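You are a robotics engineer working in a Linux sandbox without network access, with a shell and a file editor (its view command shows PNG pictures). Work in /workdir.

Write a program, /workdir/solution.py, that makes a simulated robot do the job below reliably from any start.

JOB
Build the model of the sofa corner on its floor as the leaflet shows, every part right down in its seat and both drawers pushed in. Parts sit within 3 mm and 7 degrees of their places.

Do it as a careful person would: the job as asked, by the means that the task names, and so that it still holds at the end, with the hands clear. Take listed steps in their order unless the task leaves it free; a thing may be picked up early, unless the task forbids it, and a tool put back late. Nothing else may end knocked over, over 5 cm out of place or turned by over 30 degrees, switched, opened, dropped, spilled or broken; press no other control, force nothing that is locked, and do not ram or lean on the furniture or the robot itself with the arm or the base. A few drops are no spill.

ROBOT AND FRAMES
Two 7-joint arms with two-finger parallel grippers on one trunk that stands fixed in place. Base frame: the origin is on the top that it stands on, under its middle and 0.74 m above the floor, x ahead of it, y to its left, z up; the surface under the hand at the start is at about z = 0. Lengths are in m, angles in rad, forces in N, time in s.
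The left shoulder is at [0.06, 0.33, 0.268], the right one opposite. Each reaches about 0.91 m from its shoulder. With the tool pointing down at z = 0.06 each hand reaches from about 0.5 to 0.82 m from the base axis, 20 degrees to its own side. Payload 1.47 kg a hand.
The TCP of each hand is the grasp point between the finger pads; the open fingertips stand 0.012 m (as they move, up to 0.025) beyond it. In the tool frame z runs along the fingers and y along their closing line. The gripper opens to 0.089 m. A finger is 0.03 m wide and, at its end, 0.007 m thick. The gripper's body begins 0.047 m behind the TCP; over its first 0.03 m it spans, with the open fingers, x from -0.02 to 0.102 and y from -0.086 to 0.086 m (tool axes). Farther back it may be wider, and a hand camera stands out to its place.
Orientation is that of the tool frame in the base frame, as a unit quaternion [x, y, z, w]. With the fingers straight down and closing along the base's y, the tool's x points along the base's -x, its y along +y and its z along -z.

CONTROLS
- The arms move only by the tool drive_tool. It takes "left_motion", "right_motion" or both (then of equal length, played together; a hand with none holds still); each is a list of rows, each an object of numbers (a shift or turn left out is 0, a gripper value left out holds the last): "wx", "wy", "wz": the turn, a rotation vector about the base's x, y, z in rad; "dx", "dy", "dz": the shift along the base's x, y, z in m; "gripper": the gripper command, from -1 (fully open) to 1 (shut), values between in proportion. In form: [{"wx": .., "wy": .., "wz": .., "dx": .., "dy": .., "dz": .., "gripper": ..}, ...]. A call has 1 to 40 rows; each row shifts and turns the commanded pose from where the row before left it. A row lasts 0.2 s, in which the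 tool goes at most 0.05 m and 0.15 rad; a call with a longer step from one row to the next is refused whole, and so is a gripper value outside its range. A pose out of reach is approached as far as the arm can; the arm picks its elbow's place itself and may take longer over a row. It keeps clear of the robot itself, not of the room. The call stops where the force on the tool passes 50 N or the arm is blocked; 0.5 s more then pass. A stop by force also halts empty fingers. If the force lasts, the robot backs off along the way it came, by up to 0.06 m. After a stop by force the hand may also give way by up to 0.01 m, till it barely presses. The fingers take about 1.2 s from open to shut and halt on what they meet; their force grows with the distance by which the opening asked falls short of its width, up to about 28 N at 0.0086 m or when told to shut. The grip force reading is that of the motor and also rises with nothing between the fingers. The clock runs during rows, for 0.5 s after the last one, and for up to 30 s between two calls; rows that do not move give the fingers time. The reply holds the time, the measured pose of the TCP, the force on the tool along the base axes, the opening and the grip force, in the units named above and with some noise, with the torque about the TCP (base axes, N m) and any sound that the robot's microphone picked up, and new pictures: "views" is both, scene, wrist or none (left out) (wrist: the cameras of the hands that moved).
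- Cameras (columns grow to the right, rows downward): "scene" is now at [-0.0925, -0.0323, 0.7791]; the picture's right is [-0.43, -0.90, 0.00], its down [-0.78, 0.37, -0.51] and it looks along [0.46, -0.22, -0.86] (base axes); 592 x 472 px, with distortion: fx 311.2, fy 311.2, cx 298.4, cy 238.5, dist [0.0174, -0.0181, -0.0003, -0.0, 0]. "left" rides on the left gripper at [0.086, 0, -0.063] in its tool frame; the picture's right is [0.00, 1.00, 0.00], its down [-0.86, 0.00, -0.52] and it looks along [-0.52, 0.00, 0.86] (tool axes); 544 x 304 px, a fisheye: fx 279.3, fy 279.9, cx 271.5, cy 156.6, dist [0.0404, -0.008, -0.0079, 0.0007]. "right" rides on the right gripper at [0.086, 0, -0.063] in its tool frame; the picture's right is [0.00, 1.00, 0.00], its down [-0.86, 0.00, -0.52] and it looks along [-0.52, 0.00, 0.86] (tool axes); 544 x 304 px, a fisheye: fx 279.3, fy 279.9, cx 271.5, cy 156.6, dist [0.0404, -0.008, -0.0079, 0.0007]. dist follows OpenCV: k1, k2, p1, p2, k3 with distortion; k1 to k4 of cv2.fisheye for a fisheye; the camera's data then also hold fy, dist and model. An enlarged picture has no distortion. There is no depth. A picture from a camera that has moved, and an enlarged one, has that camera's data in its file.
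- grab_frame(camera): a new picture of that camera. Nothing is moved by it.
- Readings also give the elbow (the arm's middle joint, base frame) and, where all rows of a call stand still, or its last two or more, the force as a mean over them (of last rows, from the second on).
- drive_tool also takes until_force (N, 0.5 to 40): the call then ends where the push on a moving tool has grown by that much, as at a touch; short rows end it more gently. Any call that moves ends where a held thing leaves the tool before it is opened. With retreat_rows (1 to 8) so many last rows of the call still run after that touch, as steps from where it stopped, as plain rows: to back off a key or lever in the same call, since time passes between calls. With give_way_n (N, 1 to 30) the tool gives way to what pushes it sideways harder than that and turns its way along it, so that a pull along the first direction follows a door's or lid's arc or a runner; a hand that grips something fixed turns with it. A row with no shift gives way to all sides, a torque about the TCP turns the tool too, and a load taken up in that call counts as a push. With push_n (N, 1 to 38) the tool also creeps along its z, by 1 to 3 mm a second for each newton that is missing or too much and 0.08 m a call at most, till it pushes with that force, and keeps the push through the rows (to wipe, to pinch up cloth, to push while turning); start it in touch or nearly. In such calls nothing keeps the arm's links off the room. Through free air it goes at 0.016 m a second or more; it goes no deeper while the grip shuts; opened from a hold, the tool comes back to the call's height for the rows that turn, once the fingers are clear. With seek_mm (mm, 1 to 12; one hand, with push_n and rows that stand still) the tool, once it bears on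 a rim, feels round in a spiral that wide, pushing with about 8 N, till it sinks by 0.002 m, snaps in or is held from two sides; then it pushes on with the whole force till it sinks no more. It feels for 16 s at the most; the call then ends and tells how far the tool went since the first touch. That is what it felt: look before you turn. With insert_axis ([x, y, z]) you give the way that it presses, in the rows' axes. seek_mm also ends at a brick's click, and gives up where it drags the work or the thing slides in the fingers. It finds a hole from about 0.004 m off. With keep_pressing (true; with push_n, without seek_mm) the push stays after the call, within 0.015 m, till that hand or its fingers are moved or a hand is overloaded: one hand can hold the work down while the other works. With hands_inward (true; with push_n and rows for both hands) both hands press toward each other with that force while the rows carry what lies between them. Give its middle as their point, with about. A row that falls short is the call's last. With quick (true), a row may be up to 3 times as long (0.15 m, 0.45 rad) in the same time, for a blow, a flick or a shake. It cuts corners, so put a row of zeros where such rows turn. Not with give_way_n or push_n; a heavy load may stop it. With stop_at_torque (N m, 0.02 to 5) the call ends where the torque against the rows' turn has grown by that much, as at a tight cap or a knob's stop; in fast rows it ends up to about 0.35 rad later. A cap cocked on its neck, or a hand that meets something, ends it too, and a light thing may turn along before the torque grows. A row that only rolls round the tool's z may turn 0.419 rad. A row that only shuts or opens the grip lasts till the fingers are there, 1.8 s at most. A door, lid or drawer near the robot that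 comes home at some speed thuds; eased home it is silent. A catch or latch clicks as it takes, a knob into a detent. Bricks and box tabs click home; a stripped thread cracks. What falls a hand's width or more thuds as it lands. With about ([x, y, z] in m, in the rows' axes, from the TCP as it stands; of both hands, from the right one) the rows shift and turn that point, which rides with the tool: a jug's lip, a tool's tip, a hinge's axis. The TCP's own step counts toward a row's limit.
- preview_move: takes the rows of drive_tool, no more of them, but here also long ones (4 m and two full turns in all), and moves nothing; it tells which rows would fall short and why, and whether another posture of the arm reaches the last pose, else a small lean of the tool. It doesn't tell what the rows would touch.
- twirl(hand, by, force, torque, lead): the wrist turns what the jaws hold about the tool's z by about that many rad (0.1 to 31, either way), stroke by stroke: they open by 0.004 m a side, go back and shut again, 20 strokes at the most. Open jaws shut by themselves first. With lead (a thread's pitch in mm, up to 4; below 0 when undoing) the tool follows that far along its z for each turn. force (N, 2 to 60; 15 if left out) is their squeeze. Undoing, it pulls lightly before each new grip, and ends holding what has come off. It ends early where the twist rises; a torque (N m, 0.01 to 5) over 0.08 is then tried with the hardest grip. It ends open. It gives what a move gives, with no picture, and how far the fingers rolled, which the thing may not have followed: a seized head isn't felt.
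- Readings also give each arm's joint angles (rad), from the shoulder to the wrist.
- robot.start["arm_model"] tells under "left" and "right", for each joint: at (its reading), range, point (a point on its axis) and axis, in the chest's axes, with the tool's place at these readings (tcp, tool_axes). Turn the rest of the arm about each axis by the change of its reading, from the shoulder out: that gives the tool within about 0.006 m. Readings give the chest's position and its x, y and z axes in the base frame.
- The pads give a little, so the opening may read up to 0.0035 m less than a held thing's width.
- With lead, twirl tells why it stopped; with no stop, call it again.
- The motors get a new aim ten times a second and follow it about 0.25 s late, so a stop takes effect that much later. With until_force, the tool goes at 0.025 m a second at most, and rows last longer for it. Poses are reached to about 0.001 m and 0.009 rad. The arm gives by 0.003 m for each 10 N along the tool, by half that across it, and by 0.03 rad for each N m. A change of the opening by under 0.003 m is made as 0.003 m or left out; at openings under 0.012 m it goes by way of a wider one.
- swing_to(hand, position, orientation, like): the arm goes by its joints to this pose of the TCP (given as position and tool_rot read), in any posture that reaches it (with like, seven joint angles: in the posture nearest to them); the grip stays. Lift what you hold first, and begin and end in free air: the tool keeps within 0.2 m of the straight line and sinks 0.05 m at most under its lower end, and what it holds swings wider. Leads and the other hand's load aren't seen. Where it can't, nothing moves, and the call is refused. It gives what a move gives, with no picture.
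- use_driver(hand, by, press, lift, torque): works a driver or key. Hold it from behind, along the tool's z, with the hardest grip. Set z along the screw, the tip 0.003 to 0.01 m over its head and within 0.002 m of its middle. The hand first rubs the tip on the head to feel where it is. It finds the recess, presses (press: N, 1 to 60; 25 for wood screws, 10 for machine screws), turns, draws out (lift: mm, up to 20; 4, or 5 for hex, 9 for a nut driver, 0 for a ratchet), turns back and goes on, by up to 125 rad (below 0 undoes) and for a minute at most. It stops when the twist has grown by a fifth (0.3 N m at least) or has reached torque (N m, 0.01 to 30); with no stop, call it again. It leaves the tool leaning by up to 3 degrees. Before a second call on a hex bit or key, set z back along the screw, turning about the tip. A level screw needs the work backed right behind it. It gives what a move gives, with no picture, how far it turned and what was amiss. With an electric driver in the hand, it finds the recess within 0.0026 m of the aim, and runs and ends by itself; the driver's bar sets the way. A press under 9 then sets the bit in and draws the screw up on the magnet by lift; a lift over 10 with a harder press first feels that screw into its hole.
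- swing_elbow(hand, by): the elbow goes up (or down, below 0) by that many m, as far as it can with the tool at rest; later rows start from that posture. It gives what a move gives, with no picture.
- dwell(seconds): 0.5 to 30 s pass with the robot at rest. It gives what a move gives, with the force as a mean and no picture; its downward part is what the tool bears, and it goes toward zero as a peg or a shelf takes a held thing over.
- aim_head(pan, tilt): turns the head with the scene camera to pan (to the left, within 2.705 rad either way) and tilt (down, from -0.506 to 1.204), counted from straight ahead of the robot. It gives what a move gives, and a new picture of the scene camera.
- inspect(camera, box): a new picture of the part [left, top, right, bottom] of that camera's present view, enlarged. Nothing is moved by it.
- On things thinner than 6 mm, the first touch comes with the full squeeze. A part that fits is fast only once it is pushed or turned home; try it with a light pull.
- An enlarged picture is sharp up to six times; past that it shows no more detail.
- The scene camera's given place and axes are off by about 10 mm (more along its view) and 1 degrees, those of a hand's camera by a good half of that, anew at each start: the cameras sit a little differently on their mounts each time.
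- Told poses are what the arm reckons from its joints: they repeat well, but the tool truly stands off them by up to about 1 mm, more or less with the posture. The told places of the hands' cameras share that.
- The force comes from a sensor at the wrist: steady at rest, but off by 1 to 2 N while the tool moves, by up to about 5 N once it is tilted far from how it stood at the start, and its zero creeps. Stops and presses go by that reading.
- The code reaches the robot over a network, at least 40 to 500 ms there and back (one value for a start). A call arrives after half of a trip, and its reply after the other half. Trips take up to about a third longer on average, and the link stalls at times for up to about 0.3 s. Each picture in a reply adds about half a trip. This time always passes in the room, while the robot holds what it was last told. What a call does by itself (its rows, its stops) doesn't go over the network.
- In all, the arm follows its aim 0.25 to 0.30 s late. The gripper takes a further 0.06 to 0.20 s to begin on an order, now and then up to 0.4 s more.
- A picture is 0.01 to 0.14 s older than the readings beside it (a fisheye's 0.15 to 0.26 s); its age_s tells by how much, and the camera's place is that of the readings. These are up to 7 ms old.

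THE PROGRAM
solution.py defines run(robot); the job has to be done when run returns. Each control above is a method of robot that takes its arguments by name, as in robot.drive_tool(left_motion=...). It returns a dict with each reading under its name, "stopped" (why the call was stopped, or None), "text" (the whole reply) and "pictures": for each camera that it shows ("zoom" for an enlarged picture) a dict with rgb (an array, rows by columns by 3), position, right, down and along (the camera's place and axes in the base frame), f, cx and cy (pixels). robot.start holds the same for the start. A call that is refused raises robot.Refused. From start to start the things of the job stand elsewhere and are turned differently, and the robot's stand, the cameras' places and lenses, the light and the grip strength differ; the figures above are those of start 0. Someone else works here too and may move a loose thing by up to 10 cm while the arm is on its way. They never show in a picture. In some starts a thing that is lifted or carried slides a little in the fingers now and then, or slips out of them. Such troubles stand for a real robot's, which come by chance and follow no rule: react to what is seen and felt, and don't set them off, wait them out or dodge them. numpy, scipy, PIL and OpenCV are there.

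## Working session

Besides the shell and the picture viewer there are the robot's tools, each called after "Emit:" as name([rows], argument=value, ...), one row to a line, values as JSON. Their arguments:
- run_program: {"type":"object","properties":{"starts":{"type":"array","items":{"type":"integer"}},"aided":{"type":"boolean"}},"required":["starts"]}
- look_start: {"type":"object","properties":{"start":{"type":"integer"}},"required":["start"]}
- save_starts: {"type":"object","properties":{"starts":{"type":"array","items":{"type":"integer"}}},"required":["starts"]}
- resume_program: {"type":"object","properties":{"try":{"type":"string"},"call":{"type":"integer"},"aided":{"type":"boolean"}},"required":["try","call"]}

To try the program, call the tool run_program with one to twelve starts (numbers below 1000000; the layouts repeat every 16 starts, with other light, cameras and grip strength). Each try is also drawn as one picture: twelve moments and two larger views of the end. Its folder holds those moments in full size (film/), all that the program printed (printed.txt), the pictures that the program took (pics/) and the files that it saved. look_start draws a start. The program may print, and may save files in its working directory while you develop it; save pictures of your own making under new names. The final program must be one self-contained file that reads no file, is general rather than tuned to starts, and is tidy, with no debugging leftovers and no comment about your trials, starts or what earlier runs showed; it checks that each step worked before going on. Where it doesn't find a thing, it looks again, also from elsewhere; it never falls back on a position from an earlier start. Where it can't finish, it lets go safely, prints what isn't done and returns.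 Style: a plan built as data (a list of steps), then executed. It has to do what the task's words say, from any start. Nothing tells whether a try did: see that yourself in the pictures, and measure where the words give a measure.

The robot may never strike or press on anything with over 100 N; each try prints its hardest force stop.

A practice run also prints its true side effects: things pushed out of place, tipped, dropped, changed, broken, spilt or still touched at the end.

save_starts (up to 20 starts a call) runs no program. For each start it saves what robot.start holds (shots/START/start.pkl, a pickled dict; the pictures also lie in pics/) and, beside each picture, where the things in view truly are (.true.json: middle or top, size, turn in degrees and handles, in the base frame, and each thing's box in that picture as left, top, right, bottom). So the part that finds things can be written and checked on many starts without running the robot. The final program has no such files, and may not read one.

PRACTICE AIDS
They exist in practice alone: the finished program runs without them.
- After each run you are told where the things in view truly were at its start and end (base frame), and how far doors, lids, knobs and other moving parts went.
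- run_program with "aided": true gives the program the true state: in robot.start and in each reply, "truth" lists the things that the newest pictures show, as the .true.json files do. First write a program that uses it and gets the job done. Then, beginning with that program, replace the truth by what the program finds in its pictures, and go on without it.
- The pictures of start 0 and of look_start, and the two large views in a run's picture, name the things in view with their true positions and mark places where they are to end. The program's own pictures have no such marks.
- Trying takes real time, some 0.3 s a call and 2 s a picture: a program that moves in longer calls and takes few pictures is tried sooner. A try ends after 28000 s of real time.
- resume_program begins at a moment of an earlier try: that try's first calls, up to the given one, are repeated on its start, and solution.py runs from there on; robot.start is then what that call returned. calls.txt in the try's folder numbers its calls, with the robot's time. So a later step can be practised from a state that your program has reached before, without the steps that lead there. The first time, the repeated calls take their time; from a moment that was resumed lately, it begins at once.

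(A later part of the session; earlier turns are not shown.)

```bash
cd /workdir && cat src/i_grasp.py && cat src/g_moves.py
```

```text
# ---------------------------------------------------------------------------
# Choosing the hand, the grasp and the way for carrying a part
# ---------------------------------------------------------------------------

PAD_HALF, PAD_LENGTH = 15 * MM, 30 * MM
STEEPEST = 62 * DEG
MARGINS = {9 * MM: 0.0, 5 * MM: 0.15, 2.5 * MM: 0.5}      # how far each finger stands off the part, and the cost
LEAST_ROOM = 1.4 * MM
BERTHS = 21 * MM, 8 * MM    # the room between the hand and the robot's body: what it always allows, and what it may
REGRIP = 4.0            # the cost of one more carry


@dataclass
class Holds:
    """Ways to hold a part: tool frames in its frame, with the width gripped, the cost and a number for each orientation."""
    frames: np.ndarray
    widths: np.ndarray
    costs: np.ndarray
    groups: np.ndarray


@functools.cache
def holds_of(kind):
    found, group = [], 0
    for rank, (axis, *ranges) in enumerate(kind.grips):
        low, high = np.array(ranges).T * MM
        width, size = high[axis] - low[axis], (high - low) * (np.arange(3) != axis)
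        cells = np.clip(size // MM, 1, 40).astype(int)
        face = (np.indices(cells).reshape(3, -1).T + 0.5) / cells * size - size / 2
        area = np.prod(np.delete(size, axis))
        signs = (1,) if kind.turns == ROUND and axis != Z else BOTH
        angles = (0,) if kind.turns == ROUND and axis == Z else np.arange(0, 360, 15) * DEG
        for sign, angle in itertools.product(signs, angles):
            y = sign * np.eye(3)[axis]
            z = Rotation.from_rotvec(angle * y).apply(np.roll(y, 1))
            turn = np.c_[np.cross(y, z), y, z]
            across, _, along = (face @ turn).T
            spacing = max(4 * MM if area > 100e-6 else 2 * MM, across.max() / 10)
            shift, tip = grid((min(across.max() + 9 * MM, 0.05), spacing), (14 * MM, 2 * MM)).T
            tip = tip + 18 * MM - np.abs(size @ np.abs(z)) / 2
            touch = (np.abs(across - shift[:, None]) < PAD_HALF) & (np.abs(along - tip[:, None] + PAD_LENGTH / 2) < PAD_LENGTH / 2)
            share = touch.mean(1) * area / min(area, 420e-6)
            middle = touch @ face / np.maximum(touch.sum(1, keepdims=True), 1)
            lever = norm((middle + (low + high) / 2 - kind.shape.middle)[:, :2], axis=1)
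            cost = 1.5 * np.clip(1 - share, 0, 1) + lever / 0.04 + 0.4 * np.abs(middle @ turn[:, 0] - shift) / PAD_HALF + 0.4 * rank
            cost += 0.2 * np.abs(tip - middle @ z - 9 * MM) / PAD_LENGTH
            frames = np.tile(frame(turn=turn), (len(tip), 1, 1))
            frames[:, :3, 3] = (low + high) / 2 + np.outer(shift, turn[:, 0]) + np.outer(tip - fingertip(width), z)
            good = touch.mean(1) > min(0.5, 45e-6 / area)
            for gap in (width + 2 * MM, width + 10 * MM):
                good &= clearance(carried(frames, hand_blocks(gap)), kind.blocks, 2 * MM) > 0.4 * MM
            good &= clearance(carried(frames, hand_blocks(width)[6:]), kind.blocks, 6 * MM) > 5 * MM
            found.append((frames[good], np.full(good.sum(), width), cost[good], np.full(good.sum(), group)))
            group += 1
    return Holds(*map(np.concatenate, zip(*found)))


def spins(turns):
    count = 24 if turns == ROUND else turns
    return np.array([upright(0, 0, 0, 2 * np.pi * k / count) for k in range(count)])


def hand_room(tools, gaps, obstacles, far=8 * MM):
    """The least clearance of the hand at these frames, with the fingers at any of the gaps."""
    batches = np.array_split(tools, 1 + tools.size // 50000)
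    return np.min([np.concatenate([clearance(carried(batch, hand_blocks(gap)), obstacles, far) for batch in batches]) for gap in gaps], 0)


def stances(tools, widths, obstacles):
    """The cost of standing at each tool frame (a row for each hold), and the best opening of the fingers there."""
    tilt = np.arccos(np.clip(-tools[..., 2, 2], -1, 1))
    lean = np.abs(tools[..., 2, 1])
    usable = (tilt < STEEPEST) & (lean < 0.55)
    costs, openings = np.full(usable.shape, np.inf), np.zeros(usable.shape)
    for width in np.unique(widths):
        these = usable & (widths == width)[:, None]
        height, shut = hand_room(tools[these], [width], [TABLE]), hand_room(tools[these], [width], obstacles)
        for margin, price in MARGINS.items():
            gap = min(width + 2 * margin, OPEN)
            room = np.minimum(shut, hand_room(tools[these], [gap], obstacles))
            low = np.minimum(height, hand_room(tools[these], [gap], [TABLE]))
            cost = price + 1.2 * (1 - room / (8 * MM)) ** 2 + 0.6 * np.clip(1 - low / (4 * MM), 0, 1) + (1.2 * tilt + 3 * lean)[these]
            cost[np.minimum(room, low) < LEAST_ROOM] = np.inf
            openings[these] = np.where(cost < costs[these], gap, openings[these])
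            costs[these] = np.minimum(cost, costs[these])
    return costs, openings


def outlook(kind, pose, turns, usable, obstacles):
    """The tool frames of the usable holds on a part at this pose, a column for each turn; their costs and openings."""
    holds = holds_of(kind)
    tools = pose @ spins(turns) @ holds.frames[usable, None]
    return tools, *stances(tools, holds.widths[usable], obstacles)


@functools.cache
def table_holds(kind):
    """For each way that a part can rest, the holds in which it can be taken from the bare table."""
    every = np.arange(len(holds_of(kind).costs))
    return [every[np.isfinite(outlook(kind, rest, own_turns(kind), every, [])[1]).any(1)] for rest in kind.rests]


def own_turns(kind):
    """In how many turns a loose part may be taken to stand."""
    return ROUND if kind.turns == ROUND else 1


def shoving_tools(thing, way):
    """Frames of the shut hand with its tip on a flat thing's top or on the ground behind the thing; and their costs."""
    low, high = thing.corners[:, 2].min(), thing.corners[:, 2].max()
    rear = thing.middle - way * ((thing.middle - thing.corners) @ way).max()
    points = [(*(rear - back * MM * way)[:2], low) for back in (11, 20)]
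    points += [(*thing.middle[:2], high)] * bool(high - low < 0.7 * np.median(thing.kind.shape.high - thing.kind.shape.low))
    stands = list(itertools.product(points, np.arange(0, 360, 30) * DEG, (0, -0.35, 0.35, -0.6, 0.7, 1.0)))
    tools = np.array([pointing_down(point, yaw, tilt) @ frame((16 * MM * np.sign(tilt), 0, -fingertip(0))) for point, yaw, tilt in stands])
    clear = hand_room(raised(tools, 3 * MM), [0.0], thing.blocks) > 2 * MM
    return tools[clear], np.array([abs(tilt) + 0.5 * (point[2] == low) for point, _, tilt in stands])[clear]


@dataclass
class Target:
    """Where a part is to go: its pose, the way of its last straight move, and in how many turns it may stand there."""
    pose: np.ndarray
    turns: int
    entry: np.ndarray


@dataclass
class Carry:
    arm: Arm
    thing: Thing
    width: float
    spin: np.ndarray        # how a round thing is taken to be turned where it stands
    hold: np.ndarray        # the tool in the thing's frame
    opening: float
    look: float             # how far above the grasp the hand stops to look
    landing: np.ndarray     # the thing's pose at the end
    standoff: np.ndarray    # from there to where the carrying ends
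    release: float
    origin: np.ndarray = None   # where the thing was taken from

    @property
    def grasp(self):
        return self.thing.pose @ self.spin @ self.hold

    @property
    def stances(self):
        """The arm and its tool frame at the two ends."""
        return [(self.arm, self.grasp), (self.arm, self.landing @ self.hold)]


class Planner:
    def __init__(self, room, mover):
        self.room, self.mover = room, mover
        self.failures, self.used_places, self.berth = [], set(), BERTHS[0]

    def begin(self, bold=False):
        """Forget what has been tried. A bold planner also tries grasps close to the robot's body."""
        self.failures, self.used_places, self.berth = [], set(), BERTHS[bold]

    def misgivings(self, arm, tools):
        """The cost of standing near where this arm has failed; twice in much the same way, or often, rules it out."""
        total = np.zeros(len(tools))
        for failed in (tool for who, tool in self.failures if who is arm):
            angle = np.arccos(np.clip((np.einsum("nij,ij->n", tools[:, :3, :3], failed[:3, :3]) - 1) / 2, -1, 1))
            total += np.exp(-(norm(tools[:, :3, 3] - failed[:3, 3], axis=1) / 0.08) ** 4) * (0.22 + 0.5 * np.exp(-(angle / 0.5) ** 2))
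        return np.where(total < 1, 4 * total, np.inf)

    def reach_costs(self, arm, tools, costs, openings, groups):
        """The costs of these stances with what is awkward in them for this arm, and its last joint's angle."""
        costs, obstacles = costs.copy(), self.mover.obstacles(arm)
        for gap in np.unique(openings[np.isfinite(costs)]):
            these = np.isfinite(costs) & (openings == gap)
            room = hand_room(tools[these], [gap], self.mover.robot_blocks(arm), 0.03)
            costs[these] += np.where(room > self.berth, np.interp(room, (0, BERTHS[0], 0.03), (12, 1, 0)), np.inf)
            costs[these] += self.misgivings(arm, tools[these])
        result, roll = np.full(costs.shape, np.inf), np.zeros(costs.shape)
        cells = [(rows, rows[costs[rows, column].argmin()], column) for rows in (np.flatnonzero(groups == g) for g in np.unique(groups))
                 for column in range(costs.shape[1]) if np.isfinite(costs[rows, column]).any()]
        if cells:
            goals = np.array([tools[row, column] for _, row, column in cells])
            q, miss = arm.chain.solve(goals, arm.chain.above(goals), 14)
            room = self.mover.arm_room(arm, q, obstacles)
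            reach = norm(arm.chain.forward(q)[1][:, 4] - arm.chain.points[0], axis=1)
            cost = np.clip(1 - room / 0.02, 0, 1) + np.clip(reach - 0.5, 0, 1) / 0.2 + 0.1 * np.abs(q[:, 6]) + 0.15 * arm.parked
            for (rows, _, column), c, angle in zip(cells, np.where((miss < 1 * MM) & (room >= 0), cost, np.inf), q[:, 6]):
                result[rows, column], roll[rows, column] = c, angle
        return costs + result, roll

    def standoff(self, thing, target):
        """The shortest step back from the target that leaves the thing clear of everything."""
        obstacles = self.room.blocks([thing])
        for more in np.arange(12, 120, 4) * MM:
            step = -target.entry - more * unit(target.entry)
            if clearance(carried(shifted(target.pose, step), thing.kind.bulk), obstacles) > 6 * MM:
                break
        return step

    def options(self, thing, target):
        """The grasps that suit both ends, best first."""
        kind, holds, obstacles = thing.kind, holds_of(thing.kind), self.room.blocks([thing])[1:]
        usable = np.arange(len(holds.costs))
        picks, pick_costs, openings = outlook(kind, thing.pose, own_turns(kind), usable, obstacles)
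        usable = usable[np.isfinite(pick_costs).any(1)]
        places, place_costs, releases = outlook(kind, target.pose, target.turns, usable, obstacles)
        picks, pick_costs, openings, groups = picks[usable], pick_costs[usable], openings[usable], holds.groups[usable]
        pick_costs[np.isinf(place_costs).all(1)] = np.inf
        open_ones = np.isfinite(pick_costs)
        sight_lines = capsule(picks[open_ones, :3] @ (*CAMERA_PLACE, 1), thing.middle, 0.0)
        pick_costs[open_ones] += 1.5 * (clearance(sight_lines[:, None], obstacles, 4 * MM) < 3 * MM)
        place_costs += 1.0 * np.clip(places[..., :3, 0] @ unit(target.entry) * (target.entry[2] == 0), 0, 1)
        standoff, found = self.standoff(thing, target), []
        for arm in self.mover.working_arms:
            pick, pick_roll = self.reach_costs(arm, picks, pick_costs, openings, groups)
            place, place_roll = self.reach_costs(arm, places, place_costs, releases, groups)
            for rows in (np.flatnonzero(groups == group) for group in np.unique(groups)):
                total = ((holds.costs[usable[rows], None] + pick[rows])[:, :, None] + place[rows, None]
                         + 0.1 * np.abs(pick_roll[rows, :, None] - place_roll[rows, None]))
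                found += [(total[:, i, j].min(), arm, rows[total[:, i, j].argmin()], i, j) for i, j in np.argwhere(np.isfinite(total).any(0))]
        for _, arm, row, i, j in sorted(found, key=lambda option: option[0]):
            yield Carry(arm, thing, holds.widths[usable[row]], spins(own_turns(kind))[i], holds.frames[usable[row]],
                        openings[row, i], 0.0, target.pose @ spins(target.turns)[j], standoff, releases[row, j])

    def carry(self, thing, target, tries=14):
        """A way to take the thing to the target in one grasp, or None."""
        barred = set()
        for carry in self.options(thing, target):
            ends = [(end, arm, carry.width, *np.round(tool[:3, :3].ravel() * 6)) for end, (arm, tool) in enumerate(carry.stances)]
            if barred.isdisjoint(ends):
                q = self.reach_grasp(carry)
                if q is not None and self.reach_landing(carry, q):
                    return carry
                barred.add(ends[q is not None])
                if len(barred) >= tries:
                    break
        return None

    def reach_grasp(self, carry):
        """The arm's posture at the grasp if it gets there, by way of a halt above it."""
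        arm, grasp = carry.arm, carry.grasp
        tips = apply(grasp, (0, 0, fingertip(carry.opening)))[2]
        for above in (0.035, 0.06, 0.02, 0.1):
            carry.look = carry.thing.corners[:, 2].max() + above - tips
            for _, q in self.mover.approaches(arm, raised(grasp, carry.look), carry.opening)[:1]:
                return self.mover.line(arm, raised(grasp, carry.look), q, grasp)
        return None

    def reach_landing(self, carry, q):
        place = carry.landing @ carry.hold
        hover = shifted(place, carry.standoff)
        routes = self.mover.routes(carry.arm, carry.grasp, q, hover, carry.width, (carry.thing, inv(carry.hold)))
        return any(self.mover.line(carry.arm, hover, q, place) is not None for _, q in routes[:2])

    def free_spots(self, thing, near):
        """Points on the bare table with room round them, those near a point first."""
        spots = grid((0.24, 0.03), (0.6, 0.03), (0, 1)) + (0.34, 0, 0)
        posts = capsule(spots, spots + 0.15 * UP, thing.kind.shape.radius)[:, None]
        room = clearance(posts, self.room.blocks([thing])[1:], 0.09)
        chosen = []
        for index in np.argsort(norm(spots - near, axis=1) - 5 * room):
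            if len(chosen) < 4 and room[index] > 0.01 and all(norm(spots[index] - other) > 0.1 for other in chosen):
                chosen.append(spots[index])
        return chosen

    def prospects(self, thing, pose, turns, usable):
        """The cost of each arm's taking the thing in each hold at this pose, the hold's own cost halved."""
        holds = holds_of(thing.kind)
        tools, costs, openings = outlook(thing.kind, pose, turns, usable, self.room.blocks([thing])[1:])
        result = np.full((len(self.mover.working_arms), len(holds.costs)), np.inf, np.float32)
        for row, arm in zip(result, self.mover.working_arms):
            row[usable] = self.reach_costs(arm, tools, costs, openings, holds.groups[usable])[0].min(1)
        return (result + holds.costs / 2).ravel()

    def stopovers(self, thing, target, rest_count):
        """Places on the table by way of which the thing gets to the target, best first; and which lead straight there."""
        kind, turns = thing.kind, own_turns(thing.kind)
        every = np.arange(len(holds_of(kind).costs))
        here, goal = self.prospects(thing, thing.pose, turns, every), self.prospects(thing, target.pose, target.turns, every)
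        between = np.array([0.42, np.clip((thing.middle[1] + target.pose[1, 3]) / 2, -0.2, 0.2), 0])
        places, costs = [], []
        for spot, rest in itertools.product(self.free_spots(thing, between), range(rest_count)):
            model = Thing(kind, kind.rests[rest])
            for yaw in (0,) if spins_freely(model) else np.array((-90, 0, 90, 180)) * DEG:
                pose = upright(*spot, yaw) @ model.pose
                if tuple(np.round(pose.ravel(), 2)) not in self.used_places:
                    places.append(Target(pose, turns, -2 * MM * UP))
                    costs.append(self.prospects(thing, pose, turns, table_holds(kind)[rest]) + 0.2 * (rest > len(kind.falls)))
        costs = np.reshape(costs, (len(places), len(here)))
        direct = to_go = (costs + goal).min(1)
        links = np.array([(costs + other).min(1) for other in costs]) + REGRIP
        for _ in range(3 * bool(places)):
            to_go = np.minimum(to_go, (links + to_go).min(1))
        total = (costs + here).min(1) + to_go
        return [(places[k], to_go[k] == direct[k]) for k in np.argsort(total)[:np.isfinite(total).sum()]]

    def could_go_on(self, thing, place, target):
        """Whether the thing could be taken to the target from another place."""
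        pose, thing.pose = thing.pose, place.pose
        try:
            return self.carry(thing, target, 4) is not None
        finally:
            thing.pose = pose

    def detour(self, thing, target):
        """A carry to a free place from which the target is easier to reach, or None."""
        for rest_count in (1, len(thing.kind.rests))[int(thing.pose[2, 2] < 0.9):]:
            for place, direct in self.stopovers(thing, target, rest_count)[:8]:
                carry = self.carry(thing, place, 4)
                if carry and (not direct or self.could_go_on(thing, place, target)):
                    self.used_places.add(tuple(np.round(place.pose.ravel(), 2)))
                    return carry
        return None

    def sweeps(self, thing):
        """The short, free ways over its support after which the thing can be gripped, best first, as frames along each."""
        holds, obstacles = holds_of(thing.kind), self.room.blocks([thing])[1:]
        steps = grid((0.06, 0.015), (0.06, 0.015), (0, 1))
        sweeps = np.array([[frame(share * step) for share in np.linspace(0, 1, 6)] for step in steps if norm(step) > 0.02])
        gaps = clearance(carried(sweeps @ raised(thing.pose, 2 * MM), thing.kind.bulk), obstacles)
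        sweeps = sweeps[(gaps >= np.minimum(gaps[:, :1] - 0.2 * MM, 4 * MM)).all(1)]
        usable = np.flatnonzero(np.isfinite(outlook(thing.kind, thing.pose, 1, slice(None), [])[1]))
        usable = usable[::1 + len(usable) // 300]
        tools = sweeps[:, -1] @ thing.pose @ holds.frames[usable, None]
        costs = stances(tools, holds.widths[usable], obstacles)[0] + holds.costs[usable, None]
        costs += 60 * (0.06 - hand_room(tools, [OPEN / 2], [*TRUNK, *(arm.chain.column for arm in self.mover.rig.arms)], 0.06))
        costs = costs.min(0, initial=np.inf) + 10 * norm(sweeps[:, -1, :3, 3], axis=1)
        return sweeps[np.argsort(costs)[:np.isfinite(costs).sum()]]

    def shove(self, thing):
        """A way to shift the thing with the shut fingers to where the hand has more room, or None."""
        obstacles = self.room.blocks([thing])[1:]
        for sweep in self.sweeps(thing)[:12]:
            tools, costs = shoving_tools(thing, unit(sweep[-1, :3, 3]))
            room = hand_room(raised(sweep[:, None] @ tools, 4 * MM), [0.0], obstacles).min(0)
            costs = np.where(room > 2.5 * MM, costs - room / (8 * MM), np.inf)
            ends, found = np.stack([tools, sweep[-1] @ tools], 1), []
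            for arm in self.mover.working_arms:
                total = self.reach_costs(arm, ends, np.c_[costs, costs], np.zeros(ends.shape[:2]), np.arange(len(ends)))[0].sum(1)
                found += [(cost, arm, tool) for cost, tool in zip(total, tools) if cost < np.inf]
            for _, arm, tool in sorted(found, key=lambda option: option[0])[:5]:
                carry = Carry(arm, thing, 0.0, np.eye(4), inv(thing.pose) @ tool, 0.0, 0.0, sweep[-1] @ thing.pose, 0 * UP, 0.0)
                q = self.reach_grasp(carry)
                if q is not None and self.mover.line(arm, tool, q, sweep[-1] @ tool) is not None:
                    return carry
        return None


# ---------------------------------------------------------------------------
# What stands on the table, and the arms' ways through it
# ---------------------------------------------------------------------------

TABLE = block((-500, 1500), (-1500, 1500), (-100, 0))
UNKNOWN_HEIGHT = 160    # mm: how tall things are taken to be until they are known
UPWARD, ACROSS, DOWNWARD = slice(0, 7), slice(6, 31), slice(30, 37)


def pointing_down(position, yaw, tilt=0.0):
    """A tool frame whose camera looks toward yaw; tilt raises its view."""
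    return upright(*position, yaw) @ frame(turn=(0, -tilt, 0)) @ DOWN


def ways(foot, start, goal):
    """Paths from one tool frame to another, cheapest first: up, round the arm's foot at one height, and down."""
    along = np.r_[np.zeros(6), np.linspace(0, 1, 25), np.ones(6)]
    ends = np.array([start[:3, 3], goal[:3, 3]]) - foot
    bearing = np.interp(along, (0, 1), np.arctan2(ends[:, 1], ends[:, 0]))
    radius = np.interp(along, (0, 1), norm(ends[:, :2], axis=1))
    short = yaw_of(goal @ inv(start))
    options = []
    for turn in (short, short - np.copysign(2 * np.pi, short)):
        rest = turn_of(upright(0, 0, 0, -turn) @ goal @ inv(start))
        turns = Rotation.from_rotvec(np.outer(along, turn * UP)) * Rotation.from_rotvec(np.outer(along, rest))
        path = np.tile(np.eye(4), (len(along), 1, 1))
        path[:, :3, :3] = turns.as_matrix() @ start[:3, :3]
        low, high = np.sort(ends[:, 2])
        levels = [(low + rise, 0.1 - rise / 4) for rise in (0, 0.03, 0.06, 0.11) if low + rise < high - 0.02]
        levels += [(high + rise, rise) for rise in (0, 0.025, 0.05, 0.09, 0.14, 0.21)]
        for (level, rise), bulge in itertools.product(levels, (0, 0.08, -0.08, 0.16)):
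            r = radius + bulge * np.sqrt(np.abs(np.sin(np.pi * along)))
            z = np.interp(np.arange(len(along)), (0, 6, 30, 36), (ends[0, 2], level, level, ends[1, 2]))
            path[:, :3, 3] = foot + np.c_[r * np.cos(bearing), r * np.sin(bearing), z]
            options.append((rise + 0.6 * abs(bulge) + 0.04 * abs(turn), path.copy()))
    return np.array([path for _, path in sorted(options, key=lambda option: option[0])])


class Room:
    """The things known to be on the table, and the blocks of what is only to be kept clear of."""

    def __init__(self, rig):
        self.things, self.bounds, self.fixtures = [], [], [TABLE, *TRUNK]
        self.fixtures += [arm.chain.column for arm in rig.arms]
        self.wall, self.sides = 1500, (0, 0)

    def of(self, kind):
        return [thing for thing in self.things if thing.kind is kind]

    def loose(self, kind):
        return [thing for thing in self.of(kind) if not thing.seated]

    @property
    def floor(self):
        return self.of(FLOOR)[0]

    def blocks(self, without=()):
        return [*self.fixtures, *self.bounds, *(b for t in self.things if t not in without for b in t.blocks)]

    def filled(self, kind):
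        """The blocks in which no part of this kind can lie."""
        return [*self.fixtures, *(b for t in self.things if (kind, t.kind) != (WINDOW, WINDOW_RACK) for b in t.blocks)]

    def fence(self):
        """Keep clear of the wall, and of whatever stands to either side of the known things."""
        ahead, across, _ = np.vstack([thing.corners for thing in self.things if not thing.seated]).T / MM
        self.sides = min(self.sides[0], across.min() - 65), max(self.sides[1], across.max() + 65)
        self.wall = max(self.wall, ahead.max() + 5)
        self.bounds = [block((self.wall, 1500), (-1500, 1500), (0, 1500))]
        for side in (-1500, self.sides[0]), (self.sides[1], 1500):
            self.bounds += [block((-100, self.wall), side, (0, UNKNOWN_HEIGHT)), block((self.wall - 150, self.wall), side, (0, 280))]

    def add_wall(self, leaflet):
        self.wall = apply(leaflet.pose, (0, 0.175, 0))[0] / MM
        self.bounds = [block((self.wall, 1500), (-1500, 1500), (0, 1500))]

    def supports(self):
        """The things with a flat top on which a part can come to lie."""
        return [t for t in self.things if t.kind in (FLOOR, LEG_RACK, WINDOW_RACK) or t.seated and t.kind in (BASE, PAD, TOP, SIDEBOARD)]

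    def cover(self, without=()):
        return [(t.kind.shape, t.pose) for t in self.things if t not in without]


class Mover:
    """Plans and makes the arms' moves. One arm works while the other is parked."""

    def __init__(self, rig, room):
        self.rig, self.room = rig, room

    def robot_blocks(self, arm):
        """The trunk, the parked arm, and this one's own column."""
        other = self.rig.other(arm)
        parked = np.vstack([other.chain.links(other.parking)[0],
                            carried(other.chain.forward(other.parking)[0][0], hand_blocks(OPEN))])
        parked[:, 4, 0] += 0.008
        return [*TRUNK, *parked, arm.chain.column]

    def obstacles(self, arm, without=()):
        return [*self.room.blocks(without), *self.robot_blocks(arm)]

    def arm_room(self, arm, q, obstacles):
        """The least of the links' clearance and of the joints' leeway (0.1 rad counting as 0.01 m)."""
        flat = q.reshape(-1, 7)
        links = clearance(arm.chain.links(flat)[:, 4:], obstacles) - 0.004
        return np.minimum(links, 0.1 * (arm.chain.leeway(flat) - 0.03)).reshape(q.shape[:-1])

    def routes(self, arm, start, q, goal, gap=OPEN, load=None):
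        """The open paths to a tool frame with their last postures. load is a thing and its pose in the tool frame."""
        obstacles = self.obstacles(arm, load[:1] if load else ())
        paths = ways(arm.chain.foot, start, goal)
        aside = np.minimum(*(norm(paths[..., :2, 3] - end[:2, 3], axis=2) for end in (start, goal)))
        need = np.full(aside.shape, 1 * MM)
        need[:, ACROSS] = np.minimum(3 * MM + 0.3 * aside[:, ACROSS], 12 * MM)
        room = clearance(carried(paths, hand_blocks(gap)), obstacles) - need
        room[:, :6] -= np.minimum(room[:, :1] - 1 * MM, 0)
        if load:
            cargo = carried(paths[:, 6:] @ load[1], load[0].kind.bulk)
            room[:, 6:] = np.minimum(room[:, 6:], clearance(cargo, obstacles) - need[:, 6:])
        paths = paths[room.min(1) >= 0]
        if not len(paths):
            return []
        postures, miss = arm.chain.follow(paths, q)
        room = self.arm_room(arm, postures, obstacles)
        good = (miss < 1 * MM) & (room[:, -1] >= 0) & (room.min(1) >= np.minimum(room[:, 0] - 2 * MM, 0))
        return list(zip(paths[good], postures[good, -1]))

    def go(self, arm, goal, gap=OPEN, load=None):
        """Bring the tool to a frame; False if there is no way."""
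        self.park(self.rig.other(arm))
        for path, _ in self.routes(arm, arm.aim, arm.q, goal, gap, load)[:6]:
            if arm.can_follow(path[1:]):
                stopped = arm.drive(path[UPWARD], path[ACROSS], path[DOWNWARD], rest=2, pace=0.03 if load else 0.045,
                                    grip=None if load else gap)
                if stopped:
                    raise Trouble(f"the {arm.name} arm was stopped: {stopped}")
                return True
        return False

    def rise(self, arm):
        """Bring the empty hand up to where it can swing."""
        high = arm.chain.forward(arm.chain.above(arm.aim))[0][0]
        climb = high[2, 3] - arm.aim[2, 3]
        if climb < 0.02:
            return
        if norm((arm.aim[:3, 3] - arm.chain.foot)[:2]) > 0.3 and arm.can_follow([raised(arm.aim, climb)]):
            arm.drive(raised(arm.aim, climb), rest=0)
        elif not self.go(arm, high, arm.gap):
            arm.drive(raised(shifted(arm.aim, -0.06 * arm.aim[:3, 2]), 0.08), rest=0)

    def approaches(self, arm, goal, gap):
        """The routes to a tool frame from the poised posture above it."""
        above = arm.chain.above(goal)
        return self.routes(arm, arm.chain.forward(above)[0][0], above, goal, gap)

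    def visit(self, arm, goal, gap=OPEN):
        """Bring the empty hand to a tool frame from a fresh posture above it; False if there is no way."""
        if not self.approaches(arm, goal, gap):
            return False
        self.park(self.rig.other(arm))
        self.rise(arm)
        arm.swing(arm.chain.above(goal))
        return self.go(arm, goal, gap)

    def line(self, arm, start, q, goal):
        """The posture at the end of a straight move, or None if the arm can't make it."""
        path = np.array(paced([start, goal], 0.02))
        postures, miss = arm.chain.follow(path[None], q)
        return postures[0, -1] if miss[0] < 1 * MM and self.arm_room(arm, postures, self.obstacles(arm)).min() >= 0 else None

    def park(self, arm):
        if not arm.parked:
            self.rise(arm)
            arm.swing(arm.parking)
            arm.parked = True

    def park_both(self):
        """Park first the arm that has less far to go."""
        for arm in sorted(self.rig.arms, key=lambda a: abs(a.q[0] - a.parking[0])):
            self.park(arm)

    @property
    def working_arms(self):
        return [arm for arm in self.rig.arms if arm.table_tint is not None]
```

```bash
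cd /workdir && cat src/fa_spot.py && cat src/d_parts.py
```

```text
# ---------------------------------------------------------------------------
# Finding the parts by their colours and outlines
# ---------------------------------------------------------------------------

COARSE = 2
KIT_REACH = 0.68      # what lies farther from the floor than this is more likely somebody else's
TINT_NOISE = np.array([0.03, 0.04, 0.25], np.float32)


def tints(colours):
    red, green, blue = np.moveaxis(np.log(colours + 8), -1, 0)
    return np.stack([red - green, green - blue, green], -1)


def table_tint(views, floor):
    """The table's colour in one camera, from round the floor."""
    points = apply(floor, grid((0.3, 0.01), (0.2, 0.01), (0, 1)) + FLOOR.shape.middle * (1, 1, 0))
    found = []
    for view in views:
        pixels = view.project(points)
        keep = view.holds(pixels) & ~view.covered(points + 1 * MM * UP, [(FLOOR.shape, floor)])
        found.append(sample(view.smooth, pixels)[0][keep])
    return np.median(tints(np.vstack(found)), 0)


class Tinted:
    """A view at half size, as the difference of its colours from the bare table nearby."""

    def __init__(self, view, table):
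        self.view, self.maps = view, {}
        tint = tints(view.smooth[::COARSE, ::COARSE]) - table.astype(np.float32)
        ground = 0
        for tolerance in (2.5, 1.2):
            bare = np.exp(-0.5 * (((tint - ground) / (tolerance * TINT_NOISE)) ** 2).sum(2, keepdims=True))
            ground = cv2.GaussianBlur(tint * bare, (0, 0), 10) / (cv2.GaussianBlur(bare, (0, 0), 10)[..., None] + 0.03)
        self.tint = (tint - ground * np.float32((1, 1, 0.5))) / TINT_NOISE

    def likeness(self, kind):
        """From 0 to 1, how much of each pixel has the colour of this kind."""
        for colour in set(kind.colours) - set(self.maps):
            aim = np.float32(colour) / TINT_NOISE
            share = np.clip(self.tint @ aim / (aim @ aim), 0, 1.6)
            stray = norm(self.tint - share[..., None] * aim, axis=2) / (1.5 + 0.2 * share * norm(aim))
            self.maps[colour] = np.minimum(share, 1) * np.exp(-0.5 * stray ** 2)
        return np.max([self.maps[colour] for colour in kind.colours], 0)

    def on_level(self, pixels, z):
        """Where the lines of sight through these pixels of the half-size picture cross a height."""
        view = self.view
        rays = np.insert((np.atleast_2d(pixels) * COARSE - view.centre) / view.focal, 2, 1, 1) @ view.T[:3, :3].T
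        return view.eye + rays * ((z - view.eye[2]) / np.minimum(rays[:, 2:], -0.05))

    def stencil(self, thing):
        """The thing's silhouette less a band round it, and the pixel of its corner."""
        outlines = [self.view.project(cloud) / COARSE for cloud in thing.coloured]
        corner = np.floor(np.vstack(outlines).min(0)).astype(int) - 4
        inside = np.zeros(np.clip(np.ceil(np.vstack(outlines).max(0)).astype(int) + 5 - corner, 1, 600)[::-1], np.uint8)
        for outline in outlines:
            cv2.fillConvexPoly(inside, cv2.convexHull(np.round((outline - corner) * 8).astype(np.int32)), 1, shift=3)
        band = cv2.dilate(inside, np.ones((7, 7))) - inside
        return np.float32(inside / max(inside.sum(), 1) - band / max(band.sum(), 1)), corner

    def slide(self, thing, likeness, reach):
        """Slide the thing over its support, by up to reach pixels, to where its colour fills it best."""
        stencil, corner = self.stencil(thing)
        size = np.array(stencil.shape[::-1]) + 2 * reach
        patch = cv2.warpAffine(likeness, np.c_[np.eye(2), reach - corner], tuple(size), flags=cv2.INTER_NEAREST)
        _, score, _, place = cv2.minMaxLoc(cv2.matchTemplate(patch, stencil, cv2.TM_CCORR))
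        pixel = self.view.project(thing.middle) / COARSE + place - reach
        return score, Thing(thing.kind, shifted(thing.pose, self.on_level(pixel, thing.middle[2])[0] - thing.middle))

    def patches(self, kind, z, cover):
        """Places at this height where the picture has a patch of the kind's colour."""
        likeness = self.likeness(kind)
        scale = self.view.focal[0] / COARSE / (1.3 * (self.view.eye[2] - z))
        size = max(1.0, 0.3 * scale * np.prod(kind.shape.high - kind.shape.low) ** (1 / 3))
        blob = cv2.GaussianBlur(likeness, (0, 0), size) - cv2.GaussianBlur(likeness, (0, 0), 2.5 * size)
        peaks = np.argwhere((blob > 0.12) & (blob == cv2.dilate(blob, np.ones((int(4 * size) | 1,) * 2))))[:, ::-1]
        points = self.on_level(peaks, z)
        return points[self.view.holds(peaks * COARSE, 4) & in_reach(points) & ~self.view.covered(points, cover)]

    def contrast(self, thing, cover):
        """How much more of its colour lies inside the thing's outline than outside; None if too little is in view."""
        if not self.view.holds(self.view.project(thing.middle)):
            return None
        stencil, corner = self.stencil(thing)
        means, ground = [], FLOOR_TOP if thing.corners[:, 2].min() > FLOOR_TOP / 2 else 0.0
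        for part, z, least in ((stencil > 0, thing.middle[2], 0.55), (stencil < 0, ground + 1 * MM, 0.25)):
            pixels = np.argwhere(part)[::1 + part.sum() // 200, ::-1] + corner
            free = self.view.holds(pixels * COARSE) & ~self.view.covered(self.on_level(pixels, z), cover)
            if free.sum() <= least * len(free):
                return None
            means.append(self.likeness(thing.kind)[tuple(pixels[free].T[::-1])].mean())
        return means[0] - means[1]


def in_reach(points):
    return (points[..., 0] > -0.1) & (points[..., 0] < 0.75) & (np.abs(points[..., 1]) < 1.0)


def slid(pose, x):
    """The pose shifted over the table by x[0] and x[1], and turned on the spot by x[2]."""
    return frame(pose[:3, 3] + (x[0], x[1], 0), upright(0, 0, 0, x[2])[:3, :3] @ pose[:3, :3])


def look_alikes(thing, fallen):
    """The thing turned half round about those of its own axes for which only its holes tell the difference."""
    about, kind = frame(thing.kind.shape.middle), thing.kind
    axes = [Z] * (kind.turns == 1) + [Y, X][:1 + (kind.turns == 1)] * bool(fallen and kind.shape.holes and kind.grips)
    return [Thing(kind, thing.pose @ about @ frame(turn=np.pi * np.eye(3)[axis]) @ inv(about)) for axis in axes]


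def spins_freely(thing):
    return thing.kind.turns == ROUND and abs(thing.pose[2, 2]) > 0.9


def refit(thing, views, cover, reach, turn, widths=(1.2, 0.7, 0.4, 0.3, 0.3)):
    """The thing where its edges fit these views, up to reach and turn from where it was thought to be; and the fit."""
    turn = 1e-6 if spins_freely(thing) else turn
    cell = reach / 8
    steps = grid((reach, cell), (reach, cell), (turn, max(cell / thing.kind.shape.radius, turn / 8)))
    found = fit(views, thing.kind.shape, lambda v, x: inv(v.T) @ slid(thing.pose, x), np.zeros(3), [reach, reach, turn],
                cover=cover, search=(steps, 1.5 * reach + turn * thing.kind.shape.radius, 0.7 * cell), widths=widths)
    return Thing(thing.kind, slid(thing.pose, found.x)), found


def refit_freely(thing, views, cover, slack, widths):
    """The thing with all six freedoms fitted, turned about its middle; and the fit."""
    centre = frame(thing.middle)

    def pose(x):
        return centre @ twist(x) @ inv(centre) @ thing.pose

    found = fit(views, thing.kind.shape, lambda v, x: inv(v.T) @ pose(x), np.zeros(6), np.repeat(slack, 3), cover, widths=widths)
    return Thing(thing.kind, pose(found.x)), found


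def proposals(kind, tinted, cover, supports):
    """Things of this kind, on the table or one of the supports, that would explain a patch of colour; with their scores."""
    found = []
    rests = kind.rests if supports else kind.rests[:1 + len(kind.falls)]
    for seen, support, rest in itertools.product(tinted, [None, *supports], rests):
        model = Thing(kind, raised(rest, support.top if support else 0.0))
        likeness = seen.likeness(kind)
        sweep = 0 if spins_freely(model) else 360 if kind.turns != 2 or rest is not kind.rests[0] else 180
        for point in seen.patches(kind, model.middle[2], cover):
            if support and not support.lies_under(point):
                continue
            reach = int((0.8 if kind.mirrors else 0.5) * kind.shape.radius * seen.view.focal[0] / COARSE / norm(point - seen.view.eye)) + 3
            yaws = np.arange(0, sweep + 1, 10 if kind.shape.radius > 0.05 else 15) * DEG
            turned_ones = [Thing(kind, upright(0, 0, 0, yaw) @ model.pose) for yaw in yaws]
            found.append(max((seen.slide(Thing(kind, shifted(t.pose, point - t.middle)), likeness, reach) for t in turned_ones),
                             key=lambda pair: pair[0]))
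    return sorted((pair for pair in found if pair[0] > 0.25), key=lambda pair: -pair[0])


def alike(a, b, reach, turn):
    """Whether two things of one kind stand much the same."""
    if norm(a.middle - b.middle) > reach:
        return False
    agree = dot(a.pose[:3, :3].T, b.pose[:3, :3].T)
    return agree[2] > np.cos(turn) and (a.kind.turns == ROUND or np.abs(agree).min() > np.cos(turn))


def appraise(thing, tinted, cover, reach=10 * MM, fallen=False):
    """The thing fitted to the views that show it from different sides, and from 0 to 1 how well they bear it out."""
    showing, sides = [], []
    for seen in sorted(tinted, key=lambda t: norm(t.view.project(thing.middle) / t.view.size - 0.5)):
        side = unit(seen.view.eye - thing.middle)
        if len(showing) < 5 and all(side @ other < 0.995 for other in sides) and seen.contrast(thing, cover) is not None:
            showing.append(seen)
            sides.append(side)
    if not showing:
        return 0.0, thing
    views, widths = [seen.view for seen in showing], (2, 1.3, 1)
    fits = [refit(thing, views, cover, reach, 12 * DEG, widths)]
    fits += [refit(twin, views, cover, 3 * MM, 2 * DEG, widths) for twin in look_alikes(fits[0][0], fallen)]
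    (thing, found), *rivals = sorted(fits, key=lambda pair: -pair[1].evidence)
    doubt = any(found.evidence - rival.evidence < 0.12 for _, rival in rivals)
    if rivals and fallen and found.evidence > 0.15: say("rivals", thing.kind.name, [(t.pose[2, :3].round(1).tolist(), round(f.evidence, 3)) for t, f in fits])
    if fallen and len(views) > 1 and found.match < 0.85:
        leaning, better = refit_freely(thing, views, cover, (0.01, 0.4), (5, 4, 3, 2.5, *widths))
        if better.match > found.match + 0.12:
            thing, found = leaning, better
    thing.doubt, thing.fallen = doubt, fallen
    contrasts = [seen.contrast(thing, cover) or 0.0 for seen in showing]
    thing.info = ([round(float(c),2) for c in contrasts], round(float(found.match), 2)); thing.views=views
    return np.mean(np.clip([*contrasts, 0.2], 0, 0.6)) / 0.6 * found.match ** 2, thing


def discover(kind, count, tinted, room, fallen=False):
    """Add up to count things of this kind that the views show to the room."""
    cover, taken, tried, rated = room.cover(), room.filled(kind), [], []
    for _, thing in proposals(kind, tinted, cover, room.supports() if fallen else []):
        if len(tried) < 6 + 4 * count + 10 * fallen and not any(alike(thing, t, 7 * MM, 20 * DEG) for t in tried) \
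                and clearance(thing.blocks, taken) > -8 * MM:
            tried.append(thing)
            merit, thing = appraise(thing, tinted, cover, fallen=fallen)
            aside = abs(apply(inv(room.floor.pose), thing.middle)[0])
            merit *= np.interp(aside, (KIT_REACH - 0.08, KIT_REACH), (1, 0.4))
            rated += [(merit * (1.0 if thing.pose[2, 2] > 0.9 or fallen else 0.6), thing)] * bool(merit > 0.15)
    found = []
    LOG.append((kind, [r for r in rated if clearance(r[1].blocks, taken) > -3 * MM]))
    for _, thing in sorted(rated, key=lambda pair: -pair[0]):
        if len(found) < count and clearance(thing.blocks, room.filled(kind)) > -3 * MM:
            found.append(thing)
            room.things.append(thing)
    return found


# ---------------------------------------------------------------------------
# The kit (mm). Each part has its origin in the middle of its underside,
# x to the right and y to the back as it stands in the model.
# ---------------------------------------------------------------------------

X, Y, Z = range(3)
ROUND = 0

# Colours as they differ from the table's: log red/green, log green/blue, log brightness.
BEECH, YELLOW, BRASS = (0.08, 0.10, -0.15), (0.03, 0.80, 0.0), (0.11, 0.44, -0.2)
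GREY, BLUE, DARK, BLACK = (-0.07, -0.14, 0.1), (-0.2, -0.3, 0.1), (-0.05, -0.22, -0.9), (0.0, -0.07, -1.3)
GREEN, TEAL, BROWN = (-0.32, -0.06, 0.0), (-0.45, -0.16, -0.6), (0.11, -0.05, -0.55)


@dataclass(eq=False)
class Kind:
    name: str
    shape: Shape
    colours: tuple = ()
    grips: tuple = ()       # (closing axis, x, y and z range of what the pads can bear on)
    turns: int = 1          # in how many ways it can be turned on the spot and look the same
    falls: tuple = ()       # the sides that it readily comes to lie on
    perches: tuple = ()     # other sides that it can stand on
    mirrors: bool = False   # its sides mirror the table, so only upper faces show its colour
    seated_shape: Shape = None      # what shows of it in its seat, if not all

    def __post_init__(self):
        self.seated_shape = self.seated_shape or self.shape
        self.blocks = np.array([block(*np.c_[s.corners.min(0), s.corners.max(0)] / MM) for s in self.shape.solids])
        self.bulk = block(*np.c_[self.shape.low, self.shape.high] / MM)[None]
        self.rests = [np.eye(4)] + [self.lying_on(side) for side in (*self.falls, *self.perches)]

    def lying_on(self, side):
        """Its pose on the table, with that side down and its middle over the origin."""
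        planes = ConvexHull(self.shape.corners).equations
        nearness = planes[:, :3] @ side / -(planes[:, :3] @ self.shape.middle + planes[:, 3])
        down = unit(planes[nearness > nearness.max() * (1 - 1e-6), :3].mean(0))
        T = frame(turn=Rotation.align_vectors([-UP], [down])[0].as_matrix())
        return shifted(T, -np.r_[apply(T, self.shape.middle)[:2], apply(T, self.shape.corners)[:, 2].min()])


@dataclass(eq=False)
class Thing:
    kind: Kind
    pose: np.ndarray
    seated: bool = False
    doubt: bool = False     # its sides were not clearly told apart
    fallen: bool = False    # it may have come to lie on any of them

    @property
    def middle(self):
        return apply(self.pose, self.kind.shape.middle)

    @property
    def corners(self):
        return apply(self.pose, self.kind.shape.corners)

    @property
    def blocks(self):
        return carried(self.pose, self.kind.blocks)

    @property
    def top(self):
        """The height of its upper face, pins left out."""
        return apply(self.pose, self.kind.shape.solids[0].corners)[:, 2].max()

    def lies_under(self, point):
        shape, local = self.kind.shape, apply(inv(self.pose), point)
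        return (np.abs(local - shape.middle) < (shape.high - shape.low) / 2 + 5 * MM)[:2].all()

    @property
    def coloured(self):
        """For each solid, the corners of what shows the part's colour."""
        clouds = [apply(self.pose, solid.corners) for solid in self.kind.shape.solids]
        return [c[c[:, 2] > c[:, 2].max() - 1 * MM] for c in clouds] if self.kind.mirrors else clouds


def cushion(name, size, axes, holes, **more):
    flat = [span(length - 6, middle) for length, middle in zip(size, (0, 0, size[2] / 2))]
    whole = [span(size[0]), span(size[1]), (0, size[2])]
    grips = [(axis, *flat[:axis], whole[axis], *flat[axis + 1:]) for axis in axes]
    return Kind(name, Shape([box(*whole, rounded=4)], holes), [YELLOW], grips, **more)


def pin(x, y, foot, top, radius=3.0):
    return turned([(foot, radius), (top - 2, radius), (top, radius - 1.3)], x, y, 16)


def sockets(*places):
    return [circle(x, y, 0, 3.4, 12)[::-1] for x, y in places]


def on_front(outline):
    """An outline drawn on a level face, stood up so that it faces the front."""
    return np.array(outline)[:, [0, 2, 1]]


FRONT, REAR, LEFT, RIGHT, HEAD = (0, -1, 0), (0, 1, 0), (-1, 0, 0), (1, 0, 0), (0, 0, 1)
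BASE_PINS = [(s * x, y) for s in BOTH for x, y in ((14.7, -8.2), (50.7, -8.2), (75.2, -19.2), (75.2, 2.8), (55, 21.2))]
BUTTONS = [on_front(circle(6.43 * k, z, -7.35, 1.95, 8)) for k in range(-9, 10, 2) for z in (24.9, 38.9)]

FLOOR = Kind("floor", Shape(
    [box((-150, 210), (-140, 80), (0, 30), outlined=False)],
    [circle(66 * i, 17 * j, 30, 4.45, 16) for i in BOTH for j in BOTH]
    + [rectangle(32 * i, -94, 30, 12.65, 48.6) for i in BOTH]
    + [rectangle(0, 66, 30, 200.9, 12.75), rectangle(152, 26, 30, 100.8, 40.7), circle(-120, 22, 30, 16.3)]))
LANDMARKS = Shape(FLOOR.shape.solids, FLOOR.shape.holes, [rectangle(30, -30, 30, 360, 220), rectangle(-1.4, -50, 30.4, 187, 164.2)])
LEG = Kind("leg", Shape([turned([(0, 3.2), (1, 4.15), (10.6, 4.15)]), turned([(10.6, 4.3), (22.2, 6.5), (32.1, 6.5)]),
                         pin(0, 0, 32.1, 39, 3.5)]),
           [BEECH], [(X, span(13), span(4), (22.2, 32.1)), (Z, span(6), span(6), (0, 39))], ROUND, falls=[FRONT])
BASE = Kind("base", Shape([box(span(167.8), span(57.8), (0, 16), rounded=3)] + [pin(x, y, 16, 23.8) for x, y in BASE_PINS],
                          sockets(*itertools.product((-66, 66), (-17, 17)))),
            [YELLOW], [(Y, span(162), span(57.8), (2.5, 13.5))], perches=[HEAD, LEFT, RIGHT])
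PAD = cushion("pad", (63.8, 40.8, 13.9), (X, Y), sockets((-18, 0), (18, 0)), turns=2, falls=[HEAD], perches=[FRONT, REAR])
BACK = cushion("back", (167.8, 14.7, 50), (Y, Z), BUTTONS + sockets((-55, 0), (55, 0)),
               falls=[FRONT, REAR], perches=[LEFT, RIGHT])
ARMREST = cushion("armrest", (16.9, 40.8, 32.2), (X, Y, Z), sockets((0, -11), (0, 11)),
                  turns=2, falls=[RIGHT], perches=[FRONT, REAR, HEAD])
TRESTLE = Kind("trestle", Shape([box(span(12), span(48), (0, 12.5)), box(span(12), span(48), (34, 41.4)), pin(0, 0, 41.4, 50)]
                                + [box(span(12), span(4.9, 21.55 * s), (12.5, 34)) for s in BOTH]),
               [GREY], [(Y, span(12), span(48), (0, 41.4)), (X, span(12), span(48), (34, 41.4))], 2,
               falls=[RIGHT], perches=[FRONT], mirrors=True)
TOP = Kind("table top", Shape([box(span(103.7), span(53.6), (0, 8.5))]),
           [GREEN], [(Y, span(103.7), span(53.6), (0, 8.5))], 2)
STAND = Kind("lamp stand", Shape([turned([(0, 14.2), (2, 15.75), (11.9, 15.75)], creases=True), turned([(82, 5.9), (100, 5.9)], creases=True),
                                  turned([(11.9, 11), (64, 6)], outlined=False), turned([(64, 6), (82, 4.5)], outlined=False),
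                                  pin(0, 0, 100, 112)]),
             [BRASS], [(X, span(11.8), span(4), (82, 100)), (X, span(31.5), span(4), (2, 11.9))], ROUND, falls=[FRONT])
SHADE = Kind("lampshade", Shape([turned([(0, 18), (27, 17.1)], creases=True)], sockets((0, 0))),
             [GREY], [(X, span(35.5), span(4), (0, 27)), (Z, span(24), span(24), (0, 27))], ROUND, falls=[FRONT, HEAD])
SIDEBOARD = Kind("sideboard", Shape([Solid(rectangle(0, 0, 0, 97.4, 37.4) + rectangle(0, 0, 1.3, 100, 40) + rectangle(0, 0, 77.4, 100, 40))],
                                    [circle(26, 0, 77.4, 7.5)] + [on_front(rectangle(24 * s, 56.5, -20, 44, 21)) for s in BOTH]),
                 [DARK, BLACK], [(Y, span(100), span(40), (0, 77.4)), (Z, span(100), span(40), (0, 77.4))],
                 falls=[FRONT, REAR], perches=[LEFT, RIGHT])
VASE = Kind("vase", Shape([turned([(0, 6.7), (8.2, 6.7)]), turned([(8.2, 7), (13.6, 9.5), (23.8, 9.5), (30.5, 4.7)]),
                           turned([(30.5, 4.7), (36.8, 5.85)], creases=True)]),
            [TEAL], [(X, span(19), span(4), (13.6, 23.8)), (Z, span(8), span(8), (0, 36.8))], ROUND, falls=[FRONT])
KNOB = box(span(12), (-24, -11), (4.5, 15.3))
DRAWER = Kind("drawer", Shape([Solid([corner for y, less in ((-11, 0), (22, 0), (24, 4))
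                                      for corner in on_front(rectangle(0, 9.85, y, 42.8 - less, 19.7 - less))]), KNOB]),
              [DARK], [(X, span(12), (-24, -11), (4.5, 15.3)), (X, span(42.8), (-11, 24), (0, 19.7)),
                       (Z, span(12), (-24, -11), (4.5, 15.3)), (Z, span(42.8), (-11, 24), (0, 19.7))],
              perches=[LEFT, RIGHT, REAR], seated_shape=Shape([KNOB]))
WINDOW = Kind("window", Shape([box(span(200), span(12), (0, 139))]),
              [GREY, BLUE], [(Y, span(200), span(12), (0, 139))], 2, perches=[FRONT])
WINDOW.rests[0] = upright(0, 0, 6.5 * MM)

WINDOW_RACK = Kind("window rack", Shape([box(span(220), span(40), (0, 16))]), [BROWN], turns=2)
LEG_RACK = Kind("leg rack", Shape([box(span(160), span(40), (0, 16))], [circle(20 * k, 0, 16, 4.9, 12) for k in (-3, -1, 1, 3)]),
                [BROWN], turns=2)
LEAFLET = Kind("leaflet", Shape([Solid([(210 * s, y + t, z) for s in BOTH for y, z in ((0, 0), (151, 262)) for t in (0, 4)], False)]))
LEAFLET.blocks = np.vstack([carried(frame(turn=(-30 * DEG, 0, 0)), [block(span(432), (-6, 10), (0, 310))]),
                            [block(span(428), (-22, 175), (0, 12)), block(span(300), (80, 175), (0, 140))]])
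```

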